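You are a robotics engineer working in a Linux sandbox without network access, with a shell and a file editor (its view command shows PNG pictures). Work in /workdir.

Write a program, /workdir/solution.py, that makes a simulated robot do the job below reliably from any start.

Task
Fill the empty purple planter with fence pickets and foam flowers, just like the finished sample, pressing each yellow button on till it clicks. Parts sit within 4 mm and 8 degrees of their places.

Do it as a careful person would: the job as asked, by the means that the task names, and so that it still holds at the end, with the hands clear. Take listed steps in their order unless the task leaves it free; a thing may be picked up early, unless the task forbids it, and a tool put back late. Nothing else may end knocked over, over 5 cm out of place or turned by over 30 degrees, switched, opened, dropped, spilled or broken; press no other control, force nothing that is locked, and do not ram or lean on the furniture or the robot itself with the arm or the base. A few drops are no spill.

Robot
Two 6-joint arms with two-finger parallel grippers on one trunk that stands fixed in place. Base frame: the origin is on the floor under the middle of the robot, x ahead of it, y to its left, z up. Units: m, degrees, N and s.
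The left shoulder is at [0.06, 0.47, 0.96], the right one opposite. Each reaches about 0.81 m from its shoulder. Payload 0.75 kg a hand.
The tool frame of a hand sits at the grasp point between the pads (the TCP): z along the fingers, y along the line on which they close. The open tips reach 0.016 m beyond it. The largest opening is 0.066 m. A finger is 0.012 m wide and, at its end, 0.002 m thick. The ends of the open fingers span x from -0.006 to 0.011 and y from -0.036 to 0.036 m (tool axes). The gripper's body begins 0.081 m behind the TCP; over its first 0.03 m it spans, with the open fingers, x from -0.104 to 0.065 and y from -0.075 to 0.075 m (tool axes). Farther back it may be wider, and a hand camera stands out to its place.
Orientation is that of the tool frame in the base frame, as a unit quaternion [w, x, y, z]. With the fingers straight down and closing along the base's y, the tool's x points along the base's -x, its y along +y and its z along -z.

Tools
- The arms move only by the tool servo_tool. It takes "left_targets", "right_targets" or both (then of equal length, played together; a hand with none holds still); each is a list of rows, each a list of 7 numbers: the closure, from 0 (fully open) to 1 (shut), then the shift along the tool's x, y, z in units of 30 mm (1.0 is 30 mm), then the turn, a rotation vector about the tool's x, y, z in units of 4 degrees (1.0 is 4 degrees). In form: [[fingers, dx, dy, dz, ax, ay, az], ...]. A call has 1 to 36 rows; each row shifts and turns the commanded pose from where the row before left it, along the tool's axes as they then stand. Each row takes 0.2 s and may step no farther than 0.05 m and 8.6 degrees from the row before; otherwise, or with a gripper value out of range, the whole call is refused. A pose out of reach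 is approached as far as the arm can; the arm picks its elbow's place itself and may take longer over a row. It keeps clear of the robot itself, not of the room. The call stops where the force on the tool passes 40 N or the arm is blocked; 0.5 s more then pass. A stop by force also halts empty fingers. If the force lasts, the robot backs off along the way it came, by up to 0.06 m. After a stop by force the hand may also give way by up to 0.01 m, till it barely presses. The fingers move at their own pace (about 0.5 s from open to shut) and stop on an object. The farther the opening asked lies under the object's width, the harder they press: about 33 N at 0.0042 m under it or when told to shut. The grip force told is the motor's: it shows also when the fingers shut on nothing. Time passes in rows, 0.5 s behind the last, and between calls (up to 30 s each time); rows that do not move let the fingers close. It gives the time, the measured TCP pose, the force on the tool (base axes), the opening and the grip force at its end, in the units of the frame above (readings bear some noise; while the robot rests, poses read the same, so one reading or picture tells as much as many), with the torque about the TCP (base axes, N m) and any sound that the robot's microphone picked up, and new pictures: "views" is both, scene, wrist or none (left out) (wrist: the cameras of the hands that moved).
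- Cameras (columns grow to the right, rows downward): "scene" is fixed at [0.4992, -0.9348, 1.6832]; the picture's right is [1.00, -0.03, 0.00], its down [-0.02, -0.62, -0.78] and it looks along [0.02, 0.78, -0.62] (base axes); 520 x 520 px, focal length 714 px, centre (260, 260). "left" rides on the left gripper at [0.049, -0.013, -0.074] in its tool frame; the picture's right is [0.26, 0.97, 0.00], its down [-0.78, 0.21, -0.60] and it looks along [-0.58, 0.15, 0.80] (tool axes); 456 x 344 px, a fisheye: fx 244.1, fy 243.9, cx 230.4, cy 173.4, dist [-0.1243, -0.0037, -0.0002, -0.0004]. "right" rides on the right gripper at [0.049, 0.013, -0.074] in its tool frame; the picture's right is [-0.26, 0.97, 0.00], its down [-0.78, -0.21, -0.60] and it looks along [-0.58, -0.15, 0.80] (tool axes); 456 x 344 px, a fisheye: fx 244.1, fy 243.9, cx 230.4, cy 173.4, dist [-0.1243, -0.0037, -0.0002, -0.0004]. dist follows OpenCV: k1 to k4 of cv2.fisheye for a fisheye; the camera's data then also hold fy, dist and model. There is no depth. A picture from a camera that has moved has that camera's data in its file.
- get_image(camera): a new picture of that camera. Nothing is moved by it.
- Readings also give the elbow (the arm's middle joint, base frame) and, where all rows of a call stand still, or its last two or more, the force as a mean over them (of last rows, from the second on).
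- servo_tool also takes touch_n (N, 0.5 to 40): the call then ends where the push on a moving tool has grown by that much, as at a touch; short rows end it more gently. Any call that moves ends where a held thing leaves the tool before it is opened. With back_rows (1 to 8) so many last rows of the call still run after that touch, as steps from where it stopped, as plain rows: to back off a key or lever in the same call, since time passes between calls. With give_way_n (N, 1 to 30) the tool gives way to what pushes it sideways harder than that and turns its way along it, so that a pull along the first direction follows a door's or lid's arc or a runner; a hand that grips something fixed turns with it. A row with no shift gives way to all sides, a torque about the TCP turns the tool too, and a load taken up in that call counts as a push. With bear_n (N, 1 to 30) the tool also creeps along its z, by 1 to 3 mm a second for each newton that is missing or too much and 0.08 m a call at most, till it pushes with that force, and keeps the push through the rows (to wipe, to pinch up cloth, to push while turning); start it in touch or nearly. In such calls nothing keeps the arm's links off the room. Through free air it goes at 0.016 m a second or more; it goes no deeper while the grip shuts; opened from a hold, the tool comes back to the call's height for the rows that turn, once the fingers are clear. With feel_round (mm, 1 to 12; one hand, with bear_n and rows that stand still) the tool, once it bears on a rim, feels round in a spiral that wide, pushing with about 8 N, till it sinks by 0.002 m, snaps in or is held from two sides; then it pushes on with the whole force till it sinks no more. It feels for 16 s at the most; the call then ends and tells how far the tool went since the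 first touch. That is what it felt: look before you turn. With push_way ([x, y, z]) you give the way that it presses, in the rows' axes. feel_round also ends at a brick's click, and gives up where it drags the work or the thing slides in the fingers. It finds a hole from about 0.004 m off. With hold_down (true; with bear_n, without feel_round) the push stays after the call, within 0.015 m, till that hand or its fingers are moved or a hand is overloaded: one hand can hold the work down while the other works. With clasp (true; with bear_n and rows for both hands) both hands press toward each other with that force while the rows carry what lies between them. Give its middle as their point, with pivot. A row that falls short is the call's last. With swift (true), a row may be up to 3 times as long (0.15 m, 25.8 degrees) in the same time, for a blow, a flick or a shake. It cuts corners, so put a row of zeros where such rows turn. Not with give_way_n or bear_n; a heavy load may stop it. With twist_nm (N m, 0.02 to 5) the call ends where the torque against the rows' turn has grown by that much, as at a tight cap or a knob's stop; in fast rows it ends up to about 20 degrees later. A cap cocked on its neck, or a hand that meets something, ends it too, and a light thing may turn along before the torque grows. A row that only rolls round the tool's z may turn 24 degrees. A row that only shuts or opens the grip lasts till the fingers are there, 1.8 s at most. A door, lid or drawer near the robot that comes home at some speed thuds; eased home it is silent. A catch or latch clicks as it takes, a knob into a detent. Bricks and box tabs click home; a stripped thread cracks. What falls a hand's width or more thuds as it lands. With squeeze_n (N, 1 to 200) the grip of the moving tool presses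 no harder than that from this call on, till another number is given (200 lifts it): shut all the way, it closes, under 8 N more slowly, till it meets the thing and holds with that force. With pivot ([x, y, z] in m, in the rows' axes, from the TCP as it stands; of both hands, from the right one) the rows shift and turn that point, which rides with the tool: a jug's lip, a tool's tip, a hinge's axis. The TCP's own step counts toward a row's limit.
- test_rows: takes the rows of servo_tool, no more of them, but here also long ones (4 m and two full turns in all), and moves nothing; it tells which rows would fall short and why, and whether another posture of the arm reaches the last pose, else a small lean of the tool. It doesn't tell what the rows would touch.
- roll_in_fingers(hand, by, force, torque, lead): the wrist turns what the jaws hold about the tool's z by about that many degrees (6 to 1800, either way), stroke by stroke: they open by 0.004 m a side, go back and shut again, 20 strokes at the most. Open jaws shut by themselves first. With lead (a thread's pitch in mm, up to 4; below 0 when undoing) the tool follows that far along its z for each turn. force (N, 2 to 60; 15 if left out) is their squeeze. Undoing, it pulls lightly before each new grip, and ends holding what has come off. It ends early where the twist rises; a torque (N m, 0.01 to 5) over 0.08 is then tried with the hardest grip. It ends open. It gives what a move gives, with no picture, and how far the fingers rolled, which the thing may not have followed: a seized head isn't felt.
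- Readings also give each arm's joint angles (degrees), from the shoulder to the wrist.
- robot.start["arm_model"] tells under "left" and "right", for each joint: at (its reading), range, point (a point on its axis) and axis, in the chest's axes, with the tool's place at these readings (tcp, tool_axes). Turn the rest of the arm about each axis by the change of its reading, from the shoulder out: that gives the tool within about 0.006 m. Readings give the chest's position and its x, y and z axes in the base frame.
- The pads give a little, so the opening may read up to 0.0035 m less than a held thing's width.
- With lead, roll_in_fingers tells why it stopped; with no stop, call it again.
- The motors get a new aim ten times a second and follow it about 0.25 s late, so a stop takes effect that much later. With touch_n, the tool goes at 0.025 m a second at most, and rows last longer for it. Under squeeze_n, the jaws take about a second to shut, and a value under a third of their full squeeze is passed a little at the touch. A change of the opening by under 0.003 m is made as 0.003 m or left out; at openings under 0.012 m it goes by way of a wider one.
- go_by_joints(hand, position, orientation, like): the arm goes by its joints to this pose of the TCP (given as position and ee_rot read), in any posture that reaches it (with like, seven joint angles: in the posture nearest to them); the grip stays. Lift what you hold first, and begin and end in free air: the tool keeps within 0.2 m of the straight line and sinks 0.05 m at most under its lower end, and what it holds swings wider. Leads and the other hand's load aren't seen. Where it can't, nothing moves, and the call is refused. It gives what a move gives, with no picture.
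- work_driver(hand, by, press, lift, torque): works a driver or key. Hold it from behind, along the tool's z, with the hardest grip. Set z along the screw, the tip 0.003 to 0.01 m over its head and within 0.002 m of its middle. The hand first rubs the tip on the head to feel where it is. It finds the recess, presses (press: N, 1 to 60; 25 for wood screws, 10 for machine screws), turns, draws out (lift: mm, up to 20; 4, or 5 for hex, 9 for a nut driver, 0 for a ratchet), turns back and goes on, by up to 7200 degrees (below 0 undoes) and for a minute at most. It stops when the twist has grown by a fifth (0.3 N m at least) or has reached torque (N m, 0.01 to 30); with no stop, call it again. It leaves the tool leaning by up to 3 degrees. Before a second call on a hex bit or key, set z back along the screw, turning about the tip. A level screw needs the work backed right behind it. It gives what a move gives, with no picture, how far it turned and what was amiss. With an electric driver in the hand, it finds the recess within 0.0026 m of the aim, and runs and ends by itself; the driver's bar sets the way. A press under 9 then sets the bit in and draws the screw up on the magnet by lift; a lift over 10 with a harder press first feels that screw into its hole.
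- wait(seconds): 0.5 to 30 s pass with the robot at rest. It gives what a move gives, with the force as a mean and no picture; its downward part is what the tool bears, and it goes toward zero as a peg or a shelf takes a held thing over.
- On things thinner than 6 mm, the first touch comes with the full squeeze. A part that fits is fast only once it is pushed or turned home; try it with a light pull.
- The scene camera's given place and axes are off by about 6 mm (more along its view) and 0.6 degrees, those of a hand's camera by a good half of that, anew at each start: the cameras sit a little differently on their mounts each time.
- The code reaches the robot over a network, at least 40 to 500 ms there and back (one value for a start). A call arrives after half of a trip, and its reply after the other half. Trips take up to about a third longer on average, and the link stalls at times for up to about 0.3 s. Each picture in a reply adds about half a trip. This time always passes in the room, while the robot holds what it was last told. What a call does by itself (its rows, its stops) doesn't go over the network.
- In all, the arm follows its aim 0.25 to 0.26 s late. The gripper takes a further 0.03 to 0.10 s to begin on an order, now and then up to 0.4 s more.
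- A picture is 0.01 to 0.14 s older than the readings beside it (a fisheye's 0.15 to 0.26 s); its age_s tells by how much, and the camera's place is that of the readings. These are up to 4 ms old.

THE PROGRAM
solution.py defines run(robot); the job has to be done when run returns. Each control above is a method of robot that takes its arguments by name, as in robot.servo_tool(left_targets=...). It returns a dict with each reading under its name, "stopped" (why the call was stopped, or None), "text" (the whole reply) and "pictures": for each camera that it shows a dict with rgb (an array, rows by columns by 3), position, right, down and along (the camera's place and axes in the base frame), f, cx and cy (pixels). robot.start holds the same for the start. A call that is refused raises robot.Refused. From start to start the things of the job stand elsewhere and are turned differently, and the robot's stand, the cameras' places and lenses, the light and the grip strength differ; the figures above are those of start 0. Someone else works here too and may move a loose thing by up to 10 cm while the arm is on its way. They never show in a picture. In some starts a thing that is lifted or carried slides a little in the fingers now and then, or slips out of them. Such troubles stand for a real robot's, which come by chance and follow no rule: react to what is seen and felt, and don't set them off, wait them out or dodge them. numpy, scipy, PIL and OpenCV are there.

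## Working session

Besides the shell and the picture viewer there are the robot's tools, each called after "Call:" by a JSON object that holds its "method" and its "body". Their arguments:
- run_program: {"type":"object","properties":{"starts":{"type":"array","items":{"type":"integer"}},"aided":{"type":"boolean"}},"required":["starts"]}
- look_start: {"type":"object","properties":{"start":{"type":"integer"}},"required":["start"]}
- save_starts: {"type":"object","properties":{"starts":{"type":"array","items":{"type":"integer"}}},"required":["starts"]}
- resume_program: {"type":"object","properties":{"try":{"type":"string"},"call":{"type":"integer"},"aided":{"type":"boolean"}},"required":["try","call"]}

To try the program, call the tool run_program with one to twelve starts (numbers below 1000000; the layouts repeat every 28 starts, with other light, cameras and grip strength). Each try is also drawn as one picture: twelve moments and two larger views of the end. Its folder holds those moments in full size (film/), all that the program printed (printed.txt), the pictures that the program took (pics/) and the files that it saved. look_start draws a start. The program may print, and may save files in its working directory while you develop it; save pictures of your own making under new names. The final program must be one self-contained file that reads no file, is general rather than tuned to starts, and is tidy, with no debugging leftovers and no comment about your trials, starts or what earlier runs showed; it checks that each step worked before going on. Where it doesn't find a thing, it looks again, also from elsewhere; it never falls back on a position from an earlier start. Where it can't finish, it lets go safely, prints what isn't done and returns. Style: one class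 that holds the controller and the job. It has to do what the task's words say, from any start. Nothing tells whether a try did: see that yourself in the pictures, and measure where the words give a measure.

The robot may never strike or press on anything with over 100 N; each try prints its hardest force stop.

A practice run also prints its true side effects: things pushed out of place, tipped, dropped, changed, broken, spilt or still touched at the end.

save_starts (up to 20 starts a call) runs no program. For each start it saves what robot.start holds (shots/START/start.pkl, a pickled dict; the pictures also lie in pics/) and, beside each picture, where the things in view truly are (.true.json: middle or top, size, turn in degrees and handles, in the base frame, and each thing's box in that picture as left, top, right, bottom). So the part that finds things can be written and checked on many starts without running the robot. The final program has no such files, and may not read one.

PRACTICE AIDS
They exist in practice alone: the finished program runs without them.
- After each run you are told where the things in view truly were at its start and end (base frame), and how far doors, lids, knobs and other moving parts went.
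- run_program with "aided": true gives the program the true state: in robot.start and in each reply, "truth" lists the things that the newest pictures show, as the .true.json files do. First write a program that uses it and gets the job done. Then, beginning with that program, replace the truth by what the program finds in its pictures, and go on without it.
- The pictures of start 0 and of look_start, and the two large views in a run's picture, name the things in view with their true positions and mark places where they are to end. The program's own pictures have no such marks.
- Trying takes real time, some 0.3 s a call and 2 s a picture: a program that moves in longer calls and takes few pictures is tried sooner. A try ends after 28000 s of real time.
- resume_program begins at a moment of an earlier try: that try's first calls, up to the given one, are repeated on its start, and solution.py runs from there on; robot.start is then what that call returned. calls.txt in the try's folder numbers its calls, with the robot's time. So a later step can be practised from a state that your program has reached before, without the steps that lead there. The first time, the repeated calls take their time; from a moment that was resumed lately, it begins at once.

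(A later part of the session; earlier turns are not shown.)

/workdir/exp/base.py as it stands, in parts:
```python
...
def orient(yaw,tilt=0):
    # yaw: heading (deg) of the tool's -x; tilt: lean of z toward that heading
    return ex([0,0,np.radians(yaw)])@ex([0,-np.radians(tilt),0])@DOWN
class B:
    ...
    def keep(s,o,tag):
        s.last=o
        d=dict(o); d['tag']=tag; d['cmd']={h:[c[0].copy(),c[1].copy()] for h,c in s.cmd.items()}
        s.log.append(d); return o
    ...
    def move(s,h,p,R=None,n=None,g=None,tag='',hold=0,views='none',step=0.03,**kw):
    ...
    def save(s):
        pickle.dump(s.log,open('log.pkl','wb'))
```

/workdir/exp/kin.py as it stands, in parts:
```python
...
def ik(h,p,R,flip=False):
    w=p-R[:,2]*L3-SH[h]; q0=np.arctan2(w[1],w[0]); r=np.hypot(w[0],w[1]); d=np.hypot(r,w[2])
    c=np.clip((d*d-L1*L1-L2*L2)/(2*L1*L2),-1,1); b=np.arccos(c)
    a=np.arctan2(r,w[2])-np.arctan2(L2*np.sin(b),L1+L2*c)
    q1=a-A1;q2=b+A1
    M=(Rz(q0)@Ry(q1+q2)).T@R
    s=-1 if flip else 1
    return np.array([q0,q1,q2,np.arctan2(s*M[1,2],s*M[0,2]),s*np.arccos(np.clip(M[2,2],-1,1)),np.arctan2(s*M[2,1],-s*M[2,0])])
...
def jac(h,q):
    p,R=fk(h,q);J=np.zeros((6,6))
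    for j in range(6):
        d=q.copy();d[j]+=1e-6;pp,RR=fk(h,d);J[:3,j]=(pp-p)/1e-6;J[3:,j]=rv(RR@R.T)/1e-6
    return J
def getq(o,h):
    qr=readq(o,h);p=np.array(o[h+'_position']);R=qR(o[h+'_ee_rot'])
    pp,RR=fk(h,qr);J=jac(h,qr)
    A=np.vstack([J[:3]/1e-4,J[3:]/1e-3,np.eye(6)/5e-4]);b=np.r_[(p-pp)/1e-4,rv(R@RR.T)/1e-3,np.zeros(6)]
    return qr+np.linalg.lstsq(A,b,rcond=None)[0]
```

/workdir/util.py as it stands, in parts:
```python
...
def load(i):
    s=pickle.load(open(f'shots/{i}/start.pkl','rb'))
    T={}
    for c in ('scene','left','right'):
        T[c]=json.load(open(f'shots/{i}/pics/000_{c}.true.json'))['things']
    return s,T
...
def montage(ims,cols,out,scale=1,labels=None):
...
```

View /workdir/start0/pics/000_scene.png

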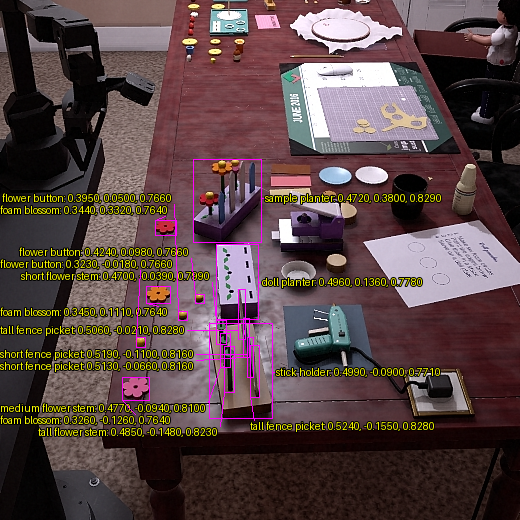

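```bash
cd /workdir; ls runs/004_start12 runs/004_start12/pics runs/006_start9/pics | head -100; python3 -c "
import util,json
s,T=util.load(0)
for t in T['scene']: print(t)
"
```

```text
runs/004_start12:
calls.txt
film
film.png
log.pkl
pics
printed.txt
solution.py

runs/004_start12/pics:
000_left.json
000_left.png
000_right.json
000_right.png
000_scene.json
000_scene.png
004_left.json
004_left.png
007_left.json
007_left.png
009_left.json
009_left.png
011_left.json
011_left.png
071_right.json
071_right.png
073_right.json
073_right.png
076_right.json
076_right.png
078_right.json
078_right.png
079_scene.json
079_scene.png

runs/006_start9/pics:
000_left.json
000_left.png
000_right.json
000_right.png
000_scene.json
000_scene.png
005_scene.json
005_scene.png
006_right.json
006_right.png
007_scene.json
007_scene.png
008_right.json
008_right.png
009_scene.json
009_scene.png
010_right.json
010_right.png
011_scene.json
011_scene.png
012_right.json
012_right.png
013_scene.json
013_scene.png
014_right.json
014_right.png
015_scene.json
015_scene.png
016_right.json
016_right.png
020_left.json
020_left.png
021_left.json
021_left.png
022_left.json
022_left.png
024_left.json
024_left.png
025_left.json
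025_left.png
026_left.json
026_left.png
028_left.json
028_left.png
{'name': 'doll planter', 'centre': [0.496, 0.136, 0.778], 'size': [0.18, 0.07, 0.036], 'yaw': -87.0, 'tilt': 0, 'foot_top_z': [0.76, 0.796], 'box': [216, 244, 258, 319]}
{'name': 'short fence picket', 'centre': [0.519, -0.11, 0.816], 'size': [0.02, 0.004, 0.1], 'yaw': -82.0, 'tilt': 4, 'foot_top_z': [0.766, 0.866], 'box': [247, 337, 253, 377]}
{'name': 'tall fence picket', 'centre': [0.524, -0.155, 0.828], 'size': [0.02, 0.004, 0.125], 'yaw': -82.0, 'tilt': 4, 'foot_top_z': [0.766, 0.891], 'box': [250, 345, 259, 397]}
{'name': 'tall fence picket', 'centre': [0.506, -0.021, 0.828], 'size': [0.02, 0.004, 0.125], 'yaw': -82.0, 'tilt': 4, 'foot_top_z': [0.766, 0.891], 'box': [238, 289, 245, 339]}
{'name': 'short fence picket', 'centre': [0.513, -0.066, 0.816], 'size': [0.02, 0.004, 0.1], 'yaw': -82.0, 'tilt': 4, 'foot_top_z': [0.766, 0.866], 'box': [243, 318, 249, 357]}
{'name': 'medium flower stem', 'centre': [0.477, -0.094, 0.81], 'size': [0.016, 0.016, 0.095], 'yaw': -82.0, 'tilt': 0, 'foot_top_z': [0.763, 0.858], 'box': [220, 333, 230, 367]}
{'name': 'foam blossom', 'centre': [0.326, -0.126, 0.764], 'size': [0.042, 0.046, 0.008], 'yaw': 18.0, 'tilt': 0, 'foot_top_z': [0.76, 0.768], 'box': [122, 377, 149, 400]}
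{'name': 'tall flower stem', 'centre': [0.485, -0.148, 0.823], 'size': [0.016, 0.016, 0.12], 'yaw': -82.0, 'tilt': 0, 'foot_top_z': [0.763, 0.883], 'box': [224, 346, 234, 392]}
{'name': 'foam blossom', 'centre': [0.345, 0.111, 0.764], 'size': [0.042, 0.046, 0.008], 'yaw': -89.0, 'tilt': 0, 'foot_top_z': [0.76, 0.768], 'box': [146, 286, 170, 303]}
{'name': 'short flower stem', 'centre': [0.47, -0.039, 0.799], 'size': [0.016, 0.016, 0.073], 'yaw': -82.0, 'tilt': 0, 'foot_top_z': [0.763, 0.836], 'box': [216, 320, 226, 344]}
{'name': 'foam blossom', 'centre': [0.344, 0.332, 0.764], 'size': [0.042, 0.046, 0.008], 'yaw': 165.0, 'tilt': 0, 'foot_top_z': [0.76, 0.768], 'box': [155, 220, 176, 235]}
{'name': 'flower button', 'centre': [0.323, -0.018, 0.766], 'size': [0.017, 0.017, 0.012], 'yaw': 89.0, 'tilt': 0, 'foot_top_z': [0.76, 0.772], 'box': [136, 337, 145, 347]}
{'name': 'flower button', 'centre': [0.424, 0.098, 0.766], 'size': [0.017, 0.017, 0.012], 'yaw': -158.0, 'tilt': 0, 'foot_top_z': [0.76, 0.772], 'box': [195, 294, 204, 303]}
{'name': 'flower button', 'centre': [0.395, 0.05, 0.766], 'size': [0.017, 0.017, 0.012], 'yaw': 89.0, 'tilt': 0, 'foot_top_z': [0.76, 0.772], 'box': [178, 311, 187, 320]}
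{'name': 'stick holder', 'centre': [0.499, -0.09, 0.771], 'size': [0.19, 0.08, 0.022], 'yaw': -82.0, 'tilt': 0, 'foot_top_z': [0.76, 0.782], 'box': [209, 323, 272, 418]}
{'name': 'sample planter', 'centre': [0.472, 0.38, 0.829], 'size': [0.18, 0.089, 0.137], 'yaw': -120.0, 'tilt': 0, 'foot_top_z': [0.76, 0.897], 'box': [193, 159, 261, 242]}
```

```bash
cd /workdir; python3 -c "
import util,cv2
ims=[cv2.imread(f'runs/004_start12/pics/{n}.png') for n in ('004_left','007_left','009_left','011_left','071_right','073_right','076_right','078_right')]
util.montage(ims,4,'v/a.png',1)
"
```

```text
(no output)
```

View /workdir/v/a.png

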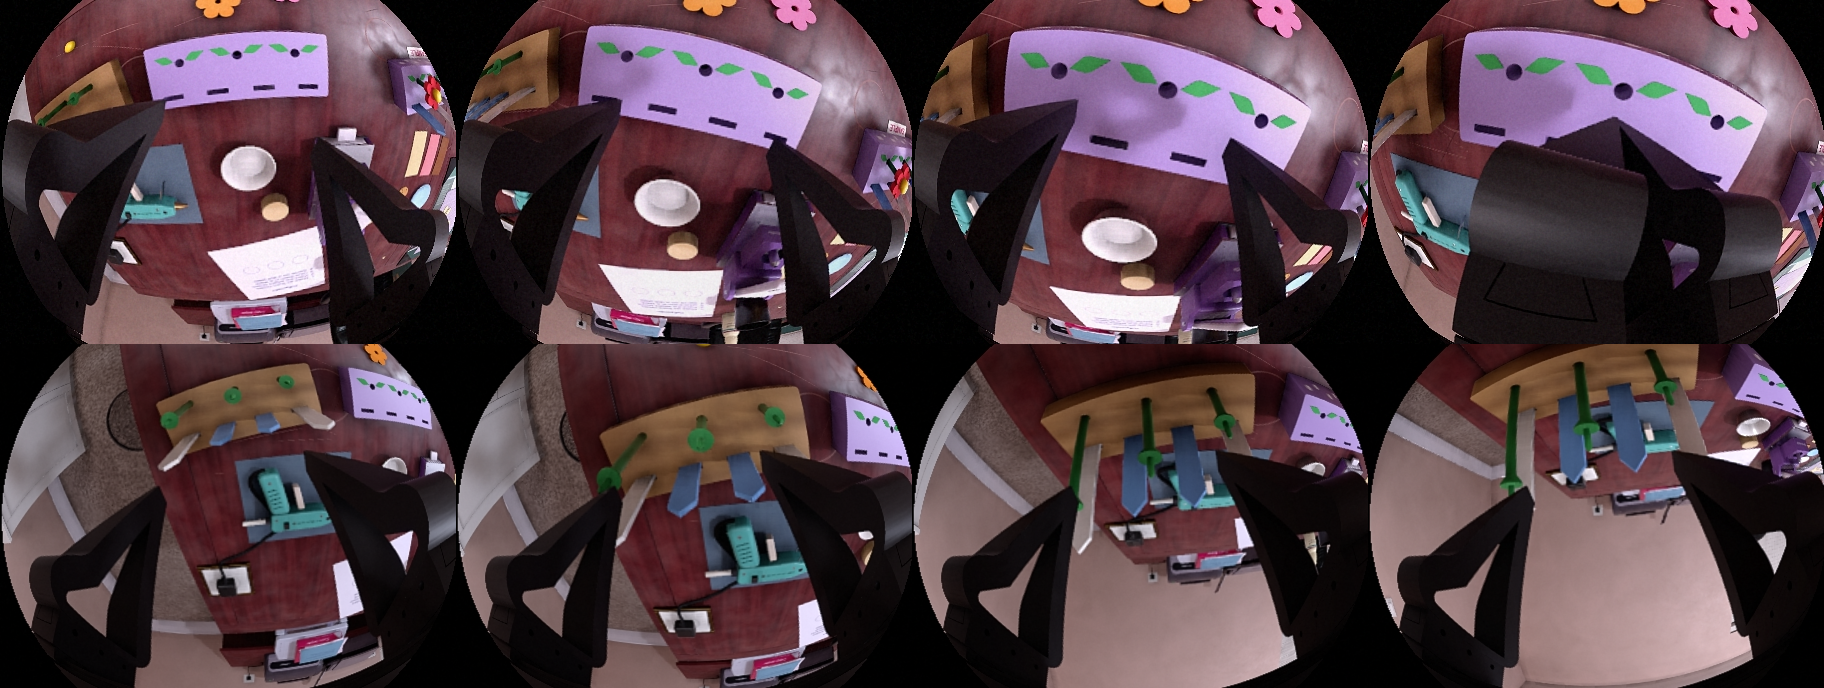

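```bash
cd /workdir; cat > an8.py <<'EOF'
for f in('base','kin'): exec(open(f'exp/{f}.py').read())
np.set_printoptions(precision=3)
for run in('005_start12','005_start21'):
  L=pickle.load(open(f'runs/{run}/log.pkl','rb'))
  D=[];T=[];tags=[]
  for o in L[1:]:
    h='left'
    if 'taken' in o: continue
    q=getq(o,h);qc=ik(h,*o['cmd'][h]);d=(qc-q+np.pi)%(2*np.pi)-np.pi
    tau=jac(h,q).T@np.r_[o[h+'_force'],o[h+'_wrist_torque']]
    D.append(np.degrees(d));T.append(tau);tags.append(o['tag'])
  D=np.array(D);T=np.array(T);ok=abs(D).max(1)<3
  print(run,len(D),ok.sum())
  for j in range(6):
    a=np.polyfit(D[ok,j],T[ok,j],1);r=T[ok,j]-np.polyval(a,D[ok,j])
    print(j,'Nm/rad',(a[0]*57.3).round(1),'off',a[1].round(2),'res',r.std().round(3),'sd',T[ok,j].std().round(3))
for t,d,tt in list(zip(tags,D,T))[-45:]: print(t,d,tt)
EOF
python3 an8.py; cat exp/e2.py
```

```text
005_start12 124 124
0 Nm/rad -36.9 off 0.04 res 0.47 sd 0.478
1 Nm/rad -34.2 off -0.15 res 1.289 sd 1.378
2 Nm/rad -459.4 off 1.45 res 1.833 sd 3.164
3 Nm/rad 3.2 off 0.02 res 0.14 sd 0.141
4 Nm/rad 119.6 off 0.46 res 1.754 sd 1.824
5 Nm/rad -1.4 off 0.01 res 0.047 sd 0.048
005_start21 124 124
0 Nm/rad -82.8 off 0.07 res 0.44 sd 0.459
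1 Nm/rad -47.0 off -0.03 res 1.111 sd 1.3
2 Nm/rad -495.7 off 0.29 res 1.702 sd 2.728
3 Nm/rad 1.5 off 0.02 res 0.115 sd 0.115
4 Nm/rad 87.7 off 0.0 res 1.665 sd 1.699
5 Nm/rad -0.5 off 0.01 res 0.046 sd 0.046
stair3 [ 0.07   0.25   0.073 -0.187  0.149  0.296] [-0.117 -1.7   -1.005 -0.039  0.036  0.003]
stair3 [ 0.066  0.231  0.071 -0.701  0.15   0.49 ] [-0.001 -1.552 -0.787 -0.014  0.103 -0.004]
stair3 [ 0.101  0.215  0.054 -0.387  0.144  0.193] [-0.153 -1.064 -0.32   0.021  0.289  0.008]
stair3 [ 0.106  0.217  0.033 -0.392  0.225  0.587] [-0.238 -1.812 -0.924  0.028  0.073  0.048]
stair3 [ 0.091  0.21   0.031 -0.671  0.235  0.51 ] [ 0.546 -0.88  -0.203  0.176  0.119  0.029]
stair3 [ 0.104  0.188  0.005 -0.283  0.228  0.197] [-0.211 -0.727 -0.161  0.018  0.152  0.023]
stair3 [ 0.174  0.178  0.004 -0.886  0.23   1.003] [ 0.286 -1.343 -0.787  0.01   0.011 -0.025]
stair3 [ 0.152  0.178  0.003 -0.492  0.212  0.495] [-0.018 -0.725 -0.176  0.063  0.11   0.034]
stair3 [ 0.146  0.169  0.002 -0.878  0.216  0.513] [ 0.48  -0.891 -0.495  0.125 -0.005  0.015]
stair3 [ 0.153  0.164 -0.006 -0.476  0.215  0.514] [ 0.157 -1.504 -0.738  0.033  0.003 -0.015]
stair3 [ 0.145  0.177 -0.049 -0.29   0.252  0.499] [ 0.294 -1.127 -0.378  0.048  0.226  0.002]
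stair3 [ 0.134  0.146 -0.037 -0.511  0.238  0.888] [ 0.48  -1.068 -0.793  0.08  -0.005 -0.022]
stair3 [ 0.153  0.137 -0.039 -0.4    0.241  0.696] [ 0.07  -0.924 -0.742 -0.119 -0.007 -0.117]
stair4 [ 0.134  0.123 -0.037 -0.392  0.359  0.594] [-0.301 -0.627 -0.329 -0.056 -0.256 -0.033]
stair4 [ 0.127  0.104 -0.03  -0.384  0.458  0.601] [-0.329 -1.159 -0.927 -0.038 -0.482  0.02 ]
stair4 [ 0.116  0.134 -0.071 -0.383  0.535  0.606] [-0.163 -0.807 -0.594  0.01  -0.359  0.029]
stair4 [ 0.118  0.09  -0.071 -0.312  0.551  0.593] [-0.288 -0.576 -0.506 -0.032 -0.367  0.039]
stair4 [ 0.11   0.078 -0.065 -0.304 -0.066  0.6  ] [-0.254  0.505  2.522  0.023  1.342  0.055]
stair4 [ 0.091  0.077 -0.061 -0.166 -0.334  0.411] [-0.583 -0.563  0.757 -0.059  0.82   0.056]
stair4 [ 0.095  0.107 -0.052 -0.584  0.049  0.596] [-0.438 -0.951 -0.753 -0.191  0.006 -0.043]
stair4 [ 0.083  0.104 -0.072 -0.478 -0.178  0.602] [-0.225 -0.341  0.506 -0.     0.643  0.026]
stair4 [ 0.095  0.101 -0.047 -0.467 -0.546  0.605] [0.228 0.68  2.984 0.122 1.888 0.04 ]
stair4 [ 0.072  0.08  -0.032 -0.189 -0.336  0.495] [-0.399 -0.078  1.066 -0.028  0.908  0.044]
stair4 [ 0.067  0.067 -0.031 -0.594  0.17   0.691] [ 0.783 -1.449 -1.749  0.132 -0.49  -0.031]
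stair4 [ 0.078  0.057 -0.039 -0.583 -0.036  0.694] [ 0.108 -0.126  0.406  0.117  0.519  0.061]
stair4 [ 0.084  0.026 -0.03  -0.587  0.457  0.694] [ 0.092 -0.121  0.495  0.094  0.223  0.055]
stair4 [ 0.077  0.033 -0.018 -0.498  0.376  0.688] [ 0.224  0.086  0.032  0.049 -0.191 -0.011]
stair4 [ 0.071  0.047 -0.007 -0.506  0.257  0.676] [-0.347  0.115  1.252 -0.088  0.544 -0.002]
stair4 [ 0.089  0.05  -0.026 -0.504  0.148  0.678] [0.123 0.303 1.971 0.027 0.935 0.012]
stair5 [ 0.08   0.007  0.02  -0.186  0.133  0.298] [0.25  0.205 0.609 0.108 0.285 0.012]
stair5 [ 0.075  0.022 -0.029 -0.381  0.156  0.493] [ 0.151 -0.097  0.484 -0.106  0.381 -0.113]
stair5 [ 0.066  0.025 -0.034 -0.384  0.147  0.909] [ 0.483 -0.854 -0.511 -0.038 -0.058 -0.121]
stair5 [ 0.078 -0.001  0.016 -0.593  0.025  0.995] [0.169 0.376 2.112 0.078 0.997 0.022]
stair5 [ 0.088 -0.004  0.023 -0.477  0.034  0.402] [0.116 0.397 2.362 0.079 1.178 0.034]
stair5 [ 0.084 -0.001  0.057 -0.578 -0.141  0.599] [0.278 0.874 3.117 0.025 1.503 0.005]
stair5 [ 0.095  0.003  0.054 -0.579  0.257  0.596] [-0.79  -1.481 -2.107 -0.225 -0.727 -0.02 ]
stair5 [ 0.091 -0.002  0.046 -0.594  0.256  0.588] [ 0.228 -0.612  0.237  0.003  0.263 -0.016]
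stair5 [ 0.105 -0.007  0.038 -0.688  0.255  0.387] [ 0.073 -0.179  0.122  0.095  0.083  0.05 ]
stair5 [ 0.076 -0.019  0.045 -0.195  0.268 -0.012] [-0.104 -0.353  0.087  0.113  0.035  0.093]
stair5 [ 0.074 -0.029  0.043 -0.209  0.241  0.173] [-0.039 -0.41   0.365 -0.103  0.288 -0.044]
stair5 [ 0.067 -0.029  0.042 -0.19   0.245  0.193] [ 0.027 -0.315  0.179 -0.053  0.13  -0.025]
stair5 [ 0.061 -0.059  0.055 -0.192  0.239  0.593] [0.154 0.009 0.712 0.032 0.386 0.004]
stair5 [ 0.08  -0.058  0.068 -0.48   0.245  0.801] [-0.508 -0.827 -0.544 -0.26  -0.095 -0.118]
stair5 [ 0.07  -0.066  0.068 -0.105  0.255  0.484] [-0.432  0.104  0.555 -0.077  0.126  0.005]
stair5 [ 0.06  -0.063  0.061 -0.287  0.246  0.696] [-0.315 -0.565 -0.073 -0.181 -0.012 -0.074]
def run(robot):
    b=B(robot)
    T=robot.start['truth']
    P=[t for t in T if t['name']=='doll planter'][0]
    pl=np.array(P['centre']);pl[2]=0.796
    rng=np.random.default_rng(1)
    b.move('right',[0.3,-0.35,1.0],orient(0),tag='park')
    h='left'
    n=0
    while n<26:
        yaw=rng.uniform(-100,20);t=rng.uniform(0,35)
        R=orient(yaw,t)
        hgt=rng.uniform(0.05,0.14)
        back=R[:,0].copy();back[2]=0;back/=np.linalg.norm(back)
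        p=pl+[0,0,hgt]+back*(0.01+hgt*np.tan(np.radians(t*0.7)))+np.r_[rng.uniform(-.02,.02,2),0]
        q=ik(h,p,R)
        if np.linalg.norm(fk(h,q)[0]-p)>1e-4 or q[2]<np.radians(30): continue
        n+=1
        b.move(h,p,R,tag='cal',hold=2,views='wrist',g=0.3)
    # single joint staircases
    R=orient(-45,20);p=pl+[-0.02,0.02,0.07]
    b.move(h,p,R,tag='home',hold=2,views='wrist')
    q0=ik(h,p,R)
    for j,amp in ((0,1.),(1,2.4),(2,1.6),(3,1.6),(4,1.6),(5,1.6)):
        for k,f in enumerate([.25,.5,.75,1,.75,.5,.25,0,-.25,-.5,-.75,-1,-.75,-.5,-.25,0]):
            q=q0.copy();q[j]+=np.radians(amp*f)
            b.move(h,*fk(h,q),tag='stair%d'%j,views='wrist' if k%4==3 else 'none')
    b.save()
```

```bash
cd /workdir; cat > exp/e4.py <<'EOF'
def run(robot):
    b=B(robot);h='left'
    for yaw,t,p in((-50,0,[0.37,0.22,0]),(-50,35,[0.39,0.19,0])):
        R=orient(yaw,t);p=np.array(p,float);p[2]=0.83
        b.move(h,p,R,g=1.,tag='pre',hold=2)
        for k in range(4): b.move(h,p,R,tag='still')
        for k in range(3): b.keep(robot.wait(seconds=0.5),'wait')
        z=0.80
        while z>0.73:
            p[2]=z;o=b.move(h,p,R,tag='press%d'%t,hold=2);z-=0.003
            if o['left_force'][2]>30 or o['stopped']: break
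        for k in range(8):
            p[2]+=0.003;b.move(h,p,R,tag='back%d'%t,hold=2)
        p[2]=0.85;b.move(h,p,R,tag='up')
    b.save()
EOF
cat exp/base.py exp/kin.py exp/e4.py > solution.py
```

```text
(no output)
```

Call:
{"method": "run_program", "body": {"starts": [0], "aided": true}}

```text
start 0: the program ran to its end; ended at 92 s after 63 calls; force stops 1, the hardest at 40 N; side effects: none; picture: runs/007_start0/film.png
truly, at the start (base frame, m): doll planter middle [0.496, 0.136, 0.778], turned -87.0 degrees; short fence picket middle [0.519, -0.11, 0.816], turned -82.0 degrees; tall fence picket middle [0.524, -0.155, 0.828], turned -82.0 degrees; tall fence picket middle [0.506, -0.021, 0.828], turned -82.0 degrees; short fence picket middle [0.513, -0.066, 0.816], turned -82.0 degrees; medium flower stem middle [0.477, -0.094, 0.81], turned -82.0 degrees; foam blossom middle [0.326, -0.126, 0.764], turned 18.0 degrees; tall flower stem middle [0.485, -0.148, 0.823], turned -82.0 degrees; foam blossom middle [0.345, 0.111, 0.764], turned -89.0 degrees; short flower stem middle [0.47, -0.039, 0.799], turned -82.0 degrees; foam blossom middle [0.344, 0.332, 0.764], turned 165.0 degrees; flower button middle [0.323, -0.018, 0.766], turned 89.0 degrees; flower button middle [0.424, 0.098, 0.766], turned -158.0 degrees; flower button middle [0.395, 0.05, 0.766], turned 89.0 degrees; stick holder middle [0.499, -0.09, 0.771], turned -82.0 degrees; sample planter middle [0.472, 0.38, 0.829], turned -120.0 degrees
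truly, at the end (base frame, m): doll planter middle [0.496, 0.136, 0.778], turned -87.0 degrees; short fence picket middle [0.519, -0.11, 0.816], turned -82.0 degrees; tall fence picket middle [0.524, -0.155, 0.828], turned -82.0 degrees; tall fence picket middle [0.506, -0.021, 0.828], turned -82.0 degrees; short fence picket middle [0.513, -0.066, 0.816], turned -82.0 degrees; medium flower stem middle [0.477, -0.094, 0.81], turned -82.0 degrees; foam blossom middle [0.326, -0.126, 0.764], turned 18.0 degrees; tall flower stem middle [0.485, -0.148, 0.823], turned -82.0 degrees; foam blossom middle [0.345, 0.111, 0.764], turned -89.0 degrees; short flower stem middle [0.47, -0.039, 0.799], turned -82.0 degrees; foam blossom middle [0.344, 0.332, 0.764], turned 165.0 degrees; flower button middle [0.323, -0.018, 0.766], turned 89.0 degrees; flower button middle [0.424, 0.098, 0.766], turned -158.0 degrees; flower button middle [0.395, 0.05, 0.766], turned 89.0 degrees; sample planter middle [0.472, 0.38, 0.829], turned -120.0 degrees; right desk drawer middle [0.471, 0.146, 0.649], slid to 0.0 (shut 0.0, open 0.32)
truly, parts that move: right desk drawer slides from 0 (shut) to 320 (open) mm: 0 at the start, 0 to 0 on the way, 0 at the end
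```

```bash
cd /workdir; cat > an9.py <<'EOF'
for f in('base','kin'): exec(open(f'exp/{f}.py').read())
np.set_printoptions(precision=2)
L=pickle.load(open(f'runs/007_start0/log.pkl','rb'))
for o in L[1:]:
    h='left'
    q=getq(o,h);qc=ik(h,*o['cmd'][h]);d=(qc-q+np.pi)%(2*np.pi)-np.pi
    tau=jac(h,q).T@np.r_[o[h+'_force'],o[h+'_wrist_torque']]
    print(o['tag'][:6],'%.0f'%(o['cmd'][h][0][2]*1e3),((np.array(o[h+'_position'])-[*o['cmd'][h][0][:2],0])*1e3).round(1),np.degrees(d),tau.round(1),o[h+'_force'],(o['stopped'] or '')[:20])
print(L[8]['text']); print([o['text'] for o in L if o.get('stopped')])
EOF
python3 an9.py
```

```text
pre 830 [ -0.5  -5.1 838.9] [ 0.51  0.93  0.58  0.28 -0.87  0.31] [-0.2 -2.4 -2.3 -0.3 -0.3 -0.1] [2.1, -2.9, 5.8] 
still 830 [ -0.7  -4.8 838.6] [ 0.5   0.92  0.5   0.28 -0.78  0.31] [-0.2 -2.  -1.9 -0.2 -0.2 -0.1] [1.5, -2.2, 5.2] 
still 830 [ -0.9  -4.4 838.1] [ 0.5   0.88  0.46  0.2  -0.78  0.32] [-0.3 -1.8 -1.4 -0.3  0.1 -0.1] [0.6, -1.7, 5.0] 
still 830 [ -1.   -4.2 837.9] [ 0.49  0.86  0.44  0.2  -0.8   0.31] [-0.4 -2.  -1.5 -0.3  0.  -0.1] [0.3, -1.8, 5.5] 
still 830 [ -1.1  -4.1 837.6] [ 0.49  0.86  0.39  0.2  -0.76  0.31] [-0.2 -2.1 -1.4 -0.2  0.1 -0.1] [0.3, -1.2, 5.7] 
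wait 830 [ -1.   -4.  837.5] [ 0.47  0.85  0.39  0.19 -0.76  0.31] [-0.2 -1.7 -1.2 -0.2  0.1 -0.1] [0.2, -1.1, 4.8] 
wait 830 [ -1.1  -3.8 837.3] [ 0.44  0.83  0.37  0.21 -0.76  0.3 ] [-0.  -1.4 -0.7 -0.2  0.3 -0.1] [-0.3, -0.1, 4.3] 
wait 830 [ -1.2  -3.6 837.1] [ 0.43  0.81  0.33  0.2  -0.74  0.3 ] [-0.2 -1.5 -0.5 -0.2  0.4 -0.1] [-1.1, 0.0, 4.6] 
press0 800 [ -0.1  -4.9 808.6] [ 0.47  0.96  0.49  0.27 -0.84  0.3 ] [ 0.3 -2.2 -2.   0.1 -0.2 -0. ] [2.8, -1.3, 5.3] 
press0 797 [ -0.1  -4.9 804.6] [ 0.47  0.81  0.48  0.27 -0.71  0.3 ] [-0.1 -2.  -1.5 -0.1  0.1 -0.1] [1.1, -1.4, 5.3] 
press0 794 [ -0.2  -5.  801.5] [ 0.49  0.84  0.43  0.27 -0.66  0.3 ] [-0.1 -2.6 -2.5 -0.2 -0.4 -0.1] [2.6, -2.8, 5.9] 
press0 791 [ -0.4  -4.3 796.8] [ 0.43  0.6   0.41  0.22 -0.62  0.22] [-0.2 -1.3  0.1 -0.2  0.8 -0.1] [-2.0, 0.7, 4.9] 
press0 788 [ -0.2  -4.4 793.8] [ 0.43  0.58  0.47  0.21 -0.67  0.22] [ 0.  -1.4  0.2 -0.1  0.9 -0.1] [-1.9, 1.4, 5.5] 
press0 785 [  0.3  -4.6 791.3] [ 0.41  0.6   0.54  0.21 -0.73  0.21] [-0.3 -1.6 -0.4 -0.2  0.6 -0.1] [-1.3, -0.1, 5.4] 
press0 782 [  0.6  -4.5 788.5] [ 0.39  0.62  0.55  0.2  -0.7   0.21] [ 0.1 -1.6 -0.6 -0.1  0.4 -0.1] [0.0, 0.2, 5.0] 
press0 779 [  0.7  -4.9 786.6] [ 0.41  0.81  0.51  0.21 -0.72  0.21] [ 0.3 -2.1 -1.6  0.  -0.1 -0.1] [2.1, -1.0, 5.2] 
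press0 776 [  0.9  -4.8 783.4] [ 0.3   0.79  0.51  0.42 -0.68 -0.16] [-0.4 -1.9 -2.  -0.  -0.4  0. ] [2.4, -3.0, 4.0] 
press0 773 [  0.5  -3.9 780.2] [ 0.14  0.91  0.25  0.72 -0.51 -0.48] [ 0.1 -2.4 -2.1  0.1 -0.2  0. ] [2.7, -1.7, 5.6] 
press0 770 [  0.   -3.2 776.7] [ 0.11  0.83  0.27  0.72 -0.75 -0.46] [-0.4 -1.5 -0.  -0.   0.7  0.1] [-1.8, 0.5, 5.6] 
press0 767 [ -0.1  -3.2 776.2] [ 0.12  1.18  0.25  0.72 -1.03 -0.46] [-0.1 -3.6 -0.2 -0.   1.3 -0. ] [-3.3, 2.5, 12.1] 
press0 764 [  0.   -3.3 776.2] [ 0.12  1.6   0.27  0.72 -1.46 -0.46] [ 0.2 -6.4 -0.7  0.1  2.  -0. ] [-5.1, 4.7, 20.9] 
press0 761 [  0.1  -3.3 776.1] [ 0.11  2.03  0.25  0.72 -1.81 -0.46] [ 0.3 -8.1 -0.4  0.1  2.8 -0. ] [-7.5, 7.2, 26.9] 
press0 758 [  0.2  -3.3 776.1] [ 0.11  2.48  0.22  0.71 -2.19 -0.48] [  0.  -10.3  -0.7   0.    3.4  -0. ] [-9.8, 8.1, 33.9] 
back0 761 [  0.2  -3.3 776.1] [ 0.09  2.05  0.22  0.79 -1.76 -0.5 ] [ 0.1 -8.6 -0.1  0.1  2.8  0. ] [-9.6, 8.1, 28.1] 
back0 764 [  0.1  -3.2 776.1] [ 0.08  1.63  0.2   0.81 -1.33 -0.47] [-0.3 -7.2 -1.3 -0.   1.7  0. ] [-5.9, 4.0, 22.0] 
back0 767 [  0.   -3.2 776.1] [ 0.09  1.2   0.18  0.81 -0.9  -0.47] [-0.1 -5.1 -0.7  0.1  1.1  0.1] [-4.7, 3.6, 15.4] 
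back0 770 [ -0.1  -3.2 776.1] [ 0.1   0.77  0.16  0.8  -0.48 -0.47] [-0.5 -2.7 -0.3 -0.1  0.5  0. ] [-3.6, 1.5, 7.9] 
back0 773 [ -0.1  -3.2 776.2] [ 0.09  0.37  0.14  0.81 -0.04 -0.47] [-0.3 -0.5  0.1 -0.  -0.1  0.1] [-1.7, 0.5, 1.1] 
back0 776 [ -1.5  -1.8 776. ] [ 0.07 -0.08  0.16  0.81 -0.25 -0.47] [-0.1  0.9  1.3 -0.   0.3 -0. ] [-2.6, 1.9, -1.6] 
back0 779 [ -2.4  -1.2 776.2] [ 0.06 -0.48  0.12  0.82 -0.12 -0.48] [-0.2  1.   0.1 -0.1 -0.5 -0. ] [0.2, -0.9, -3.7] 
back0 782 [ -3.9   0.  776.5] [ 0.05 -0.88  0.13  0.82 -0.29 -0.48] [ 0.2  2.3  1.7  0.   0.1 -0. ] [-1.6, 1.7, -5.6] 
up 850 [ -5.4   1.4 839. ] [ 0.   -1.37 -0.4   0.8   0.12 -0.47] [ 0.2  2.9  1.9  0.1 -0.2 -0. ] [-0.6, 1.1, -7.9] 
pre 830 [ -1.5  -3.5 830. ] [ 0.21 -0.25  0.6  -3.31 -0.88  3.69] [-0.2  0.  -2.7 -0.1 -0.2  0.1] [6.7, -5.6, -2.3] 
still 830 [ -1.6  -3.3 829.9] [ 0.2  -0.23  0.55 -3.31 -0.87  3.69] [-0.2  0.1 -2.1 -0.1 -0.1  0. ] [5.3, -4.4, -1.8] 
still 830 [ -1.7  -3.1 829.8] [ 0.19 -0.23  0.53 -3.31 -0.87  3.69] [-0.2  0.3 -1.9 -0.1 -0.1  0. ] [5.2, -4.3, -2.3] 
still 830 [ -1.8  -2.9 829.7] [ 0.16 -0.18  0.46 -3.23 -0.88  3.66] [-0.   0.  -1.7 -0.  -0.2  0.1] [4.4, -3.2, -1.5] 
still 830 [ -1.8  -2.7 829.7] [ 0.15 -0.17  0.45 -3.24 -0.87  3.66] [ 0.   0.4 -1.7 -0.1 -0.2  0. ] [5.1, -3.8, -2.5] 
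wait 830 [ -1.9  -2.5 829.6] [ 0.16 -0.17  0.41 -3.24 -0.79  3.66] [-0.3  0.1 -1.6 -0.  -0.1  0.1] [4.0, -3.8, -1.6] 
wait 830 [ -1.9  -2.2 829.7] [ 0.14 -0.15  0.39 -3.24 -0.77  3.66] [ 0.1  0.2 -1.3 -0.  -0.1  0. ] [3.9, -2.6, -1.6] 
wait 830 [ -1.9  -2.1 829.7] [ 0.14 -0.13  0.35 -3.24 -0.76  3.66] [-0.3  0.4 -0.7  0.   0.1  0.1] [2.2, -2.3, -1.7] 
press3 800 [  2.   -4.5 810.4] [ 0.16  1.24  0.53 -6.81 -0.09  7.3 ] [-0.7 -1.  -1.1  0.   0.4  0.1] [0.2, -2.1, 2.0] 
press3 797 [  1.7  -3.5 805.4] [ 0.15  1.04  0.43 -5.87  0.11  6.31] [-0.5 -1.1 -0.6  0.   0.   0.1] [-1.0, -1.3, 2.8] 
press3 794 [  1.8  -2.8 800.7] [ 0.05  0.78  0.41 -4.63  0.05  4.91] [-0.9 -1.8 -0.8  0.   0.3  0.1] [-1.9, -1.4, 4.8] 
press3 791 [  1.8  -2.8 796.8] [ 0.05  0.63  0.43 -4.08  0.09  4.33] [-0.7 -1.5 -0.3  0.   0.2  0. ] [-2.4, -0.6, 4.4] 
press3 788 [  1.7  -2.3 793. ] [ 0.04  0.55  0.39 -3.56  0.16  3.9 ] [-0.5 -1.1  0.3  0.1 -0.1  0.1] [-3.0, 0.7, 4.1] 
press3 785 [  1.4  -2.4 789.7] [ 0.07  0.51  0.36 -3.02  0.15  3.49] [-0.7 -1.5 -0.1  0.1  0.1  0.1] [-2.7, 0.0, 4.7] 
press3 782 [  1.4  -2.4 787.5] [ 0.07  0.66  0.34 -3.59  0.26  4.08] [-0.2 -1.8 -0.3  0.1 -0.1  0.1] [-2.0, 0.9, 5.5] 
press3 779 [  1.2  -2.6 784.7] [ 0.06  0.71  0.31 -3.66  0.17  3.9 ] [-0.3 -1.6 -0.9  0.   0.2  0. ] [-0.5, -0.9, 4.1] 
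press3 776 [  1.1  -2.4 782. ] [ 0.06  0.77  0.25 -3.37  0.23  3.74] [-0.2 -1.7 -0.5  0.1 -0.   0.1] [-1.3, 0.4, 5.1] 
press3 773 [  1.4  -2.2 780.3] [ 0.07  1.03  0.15 -2.91  0.36  3.33] [ 0.1 -3.2  0.4  0.1 -0.2  0. ] [-5.2, 4.3, 11.1] 
press3 770 [  2.4  -2.7 780.5] [ 0.06  1.49  0.1  -2.7   0.42  3.17] [-0.3 -5.   0.5  0.1 -0.   0.1] [-8.1, 5.6, 16.8] 
press3 767 [  2.9  -3.  780.6] [ 0.12  1.98  0.05 -2.96  0.68  3.55] [-0.2 -5.9  3.3  0.2 -0.7 -0. ] [-15.9, 12.4, 23.4] 
press3 764 [  3.5  -3.8 780.6] [ 0.14  2.42 -0.03 -2.79  0.67  3.32] [-0.3 -7.5  2.6  0.2 -0.4  0. ] [-16.4, 12.7, 27.5] 
press3 761 [  5.1  -3.6 780.7] [ 0.16  2.87 -0.19 -0.22  0.73  1.76] [-1.1 -4.9 -2.9 -0.   1.5  0. ] [-1.3, -1.9, 11.2] stopped in row 3 (le
back35 764 [  3.8  -3.7 780.6] [-0.02  2.34 -0.11 -2.6   0.18  2.91] [-0.1  1.8 -0.5 -0.1  0.3 -0. ] [3.4, -2.9, -6.7] 
back35 767 [  2.7  -3.  780.5] [-0.    1.94 -0.09 -2.75  0.22  3.16] [ 0.8  2.5 -0.2 -0.  -0.1  0. ] [5.0, -1.5, -8.4] 
back35 770 [  2.2  -2.4 781.2] [ 0.02  1.65 -0.02 -3.02  0.35  3.45] [ 0.6  2.9 -0.2 -0.1 -0.1 -0. ] [5.1, -2.4, -9.5] 
back35 773 [  2.1  -2.4 785. ] [ 0.03  1.78 -0.1  -2.62  0.28  3.02] [ 0.4  2.3 -2.4 -0.1  0.3  0. ] [9.4, -6.6, -10.3] 
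back35 776 [  2.   -2.2 787.7] [ 0.02  1.74 -0.13 -2.46  0.23  2.95] [ 0.3  2.4 -1.5 -0.1  0.2 -0. ] [7.3, -5.0, -9.4] 
back35 779 [  2.   -2.2 789.2] [ 0.03  1.47 -0.09 -1.57  0.09  1.99] [ 0.7  2.8 -1.5 -0.2  0.1 -0.1] [8.4, -4.8, -10.9] 
back35 782 [  1.2  -2.3 791.7] [ 0.05  1.44 -0.11 -2.58  0.06  2.99] [ 0.5  2.1 -1.  -0.1  0.1 -0. ] [6.0, -3.3, -8.0] 
back35 785 [  1.4  -1.9 795.8] [ 0.02  1.61 -0.13 -2.99  0.15  3.41] [ 0.4  2.5 -1.1 -0.1  0.1 -0.1] [6.9, -4.2, -9.2] 
up 850 [ -2.3   0.7 855.8] [ 0.07  1.23 -0.65  0.27 -0.04  0.74] [-0.5  2.1  1.6  0.1  0.2 -0. ] [-1.2, -0.9, -5.3] 
t: 11.4
left_position: [0.3688, 0.2164, 0.8371]
left_ee_rot: [0.004, 0.423, 0.906, -0.003]
left_force: [-1.1, 0.0, 4.6]
left_mean force: [-0.79, -0.09, 4.27]
left_wrist_torque: [0.1, 0.22, 0.09]
left_opening: 0.0
left_finger_force: 22.6
left_joint angles: [39.3, 20.5, 0.0, 107.3, 0.2, 51.9, -10.8]
left_elbow: [0.184, 0.3678, 1.22]
right_position: [0.4204, -0.7624, 0.9771]
right_ee_rot: [-0.006, 0.0, 1.0, 0.003]
right_force: [0.1, -0.5, 0.2]
right_mean force: [0.36, -0.06, 0.27]
right_wrist_torque: [0.05, 0.01, 0.02]
right_opening: 0.0659
right_finger_force: 0.1
right_joint angles: [-39.0, 22.4, 0.0, 74.9, -0.2, 83.5, -39.0]
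right_elbow: [0.1921, -0.5761, 1.215]
chest position: [0.0001, -0.0, 0.96]
chest axes: [[1.0, 0.0, 0.0], [0.0, 1.0, 0.0], [0.0, 0.0, 1.0]]
["t: 78.2\nleft_position: [0.3951, 0.1864, 0.7807]\nleft_ee_rot: [0.289, 0.391, 0.864, -0.132]\nleft_force: [-1.3, -1.9, 11.2]\nleft_mean force: [-20.41, 14.69, 32.06]\nleft_wrist_torque: [0.0, 0.04, -0.07]\nleft_opening: 0.0\nleft_finger_force: 0.2\nleft_joint angles: [37.0, 25.2, 0.0, 127.2, 140.8, 11.2, -150.7]\nleft_elbow: [0.2049, 0.3609, 1.2058]\nright_position: [0.4203, -0.7626, 0.9772]\nright_ee_rot: [-0.006, 0.0, 1.0, 0.003]\nright_force: [0.1, 0.3, 0.1]\nright_mean force: [0.07, -0.01, 0.02]\nright_wrist_torque: [0.01, -0.03, -0.02]\nright_opening: 0.0659\nright_finger_force: 0.1\nright_joint angles: [-39.0, 22.3, 0.0, 74.9, -0.2, 83.5, -38.9]\nright_elbow: [0.191, -0.576, 1.2149]\nleft joints allow a turn about the tool's z of: [30.0, -320.0]\nchest position: [-0.0001, -0.0001, 0.96]\nchest axes: [[1.0, -0.0001, 0.0002], [0.0001, 1.0, 0.0001], [-0.0002, -0.0001, 1.0]]\nstops so far: 1, the hardest at 40 N\nstopped in row 3 (left hand): the force on the tool passed its limit at 40 N (the readings are from after the stop); the commanded pose is now the measured one"]
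```

```bash
cd /workdir
python3 -c "
import util,cv2
a=cv2.imread('runs/004_start12/pics/073_right.png')[30:200,120:380];b=cv2.imread('runs/004_start12/pics/078_right.png')[10:180,100:360]
import numpy as np
f=lambda i:(255*(i/255.)**.7).astype(np.uint8)
util.montage([f(a),f(b)],2,'v/a.png',3.5)
"
```

```text
(no output)
```

View /workdir/v/a.png

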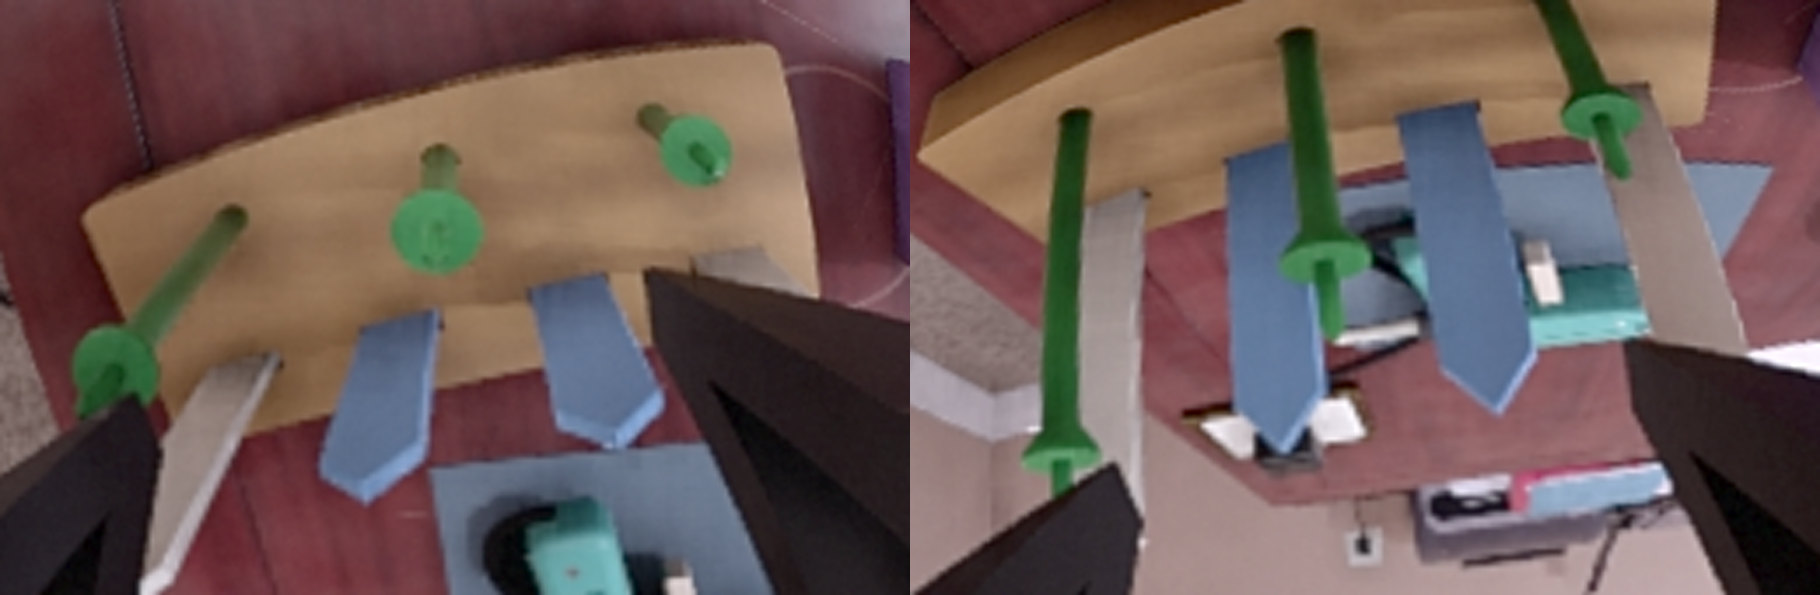

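```bash
cd /workdir; cat > an10.py <<'EOF'
import util,numpy as np,cv2
rows={}
crops=[]
for i in range(28):
    s,T=util.load(i)
    for c in T:
        im=s['pictures'][c]['rgb'];hsv=cv2.cvtColor(im.astype(np.float32)/255,cv2.COLOR_RGB2HSV)
        for t in T[c]:
            l,u,r,b=t['box'];n=t['name']
            if min(r-l,b-u)<6 or l<1 or u<1: continue
            w,h=r-l,b-u
            reg=hsv[u+h//4:b-h//4+1,l+w//4:r-w//4+1].reshape(-1,3)
            if not len(reg): continue
            H=(reg[:,0]+60)%360-60
            v=[np.median(H),np.median(reg[:,1]),np.median(reg[:,2])]
            if n=='foam blossom': n='bl_'+('pink' if v[0]<-15 else 'red' if v[0]<10 else 'orange')
            rows.setdefault((n,c=='scene'),[]).append(v)
np.set_printoptions(precision=2,suppress=True,linewidth=200)
for k in sorted(rows):
    a=np.array(rows[k]);print(k,len(a),*[np.percentile(a[:,j],[3,15,50,85,97]) for j in range(3)])
ims=[]
for i in range(0,28,2):
    s,T=util.load(i);ims.append(s['pictures']['left']['rgb'][...,::-1])
util.montage(ims[:12],4,'v/a.png')
EOF
python3 an10.py
```

```text
Traceback (most recent call last):
  File "/workdir/an10.py", line 9, in <module>
    l,u,r,b=t['box'];n=t['name']
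            ~^^^^^^^
KeyError: 'box'
```

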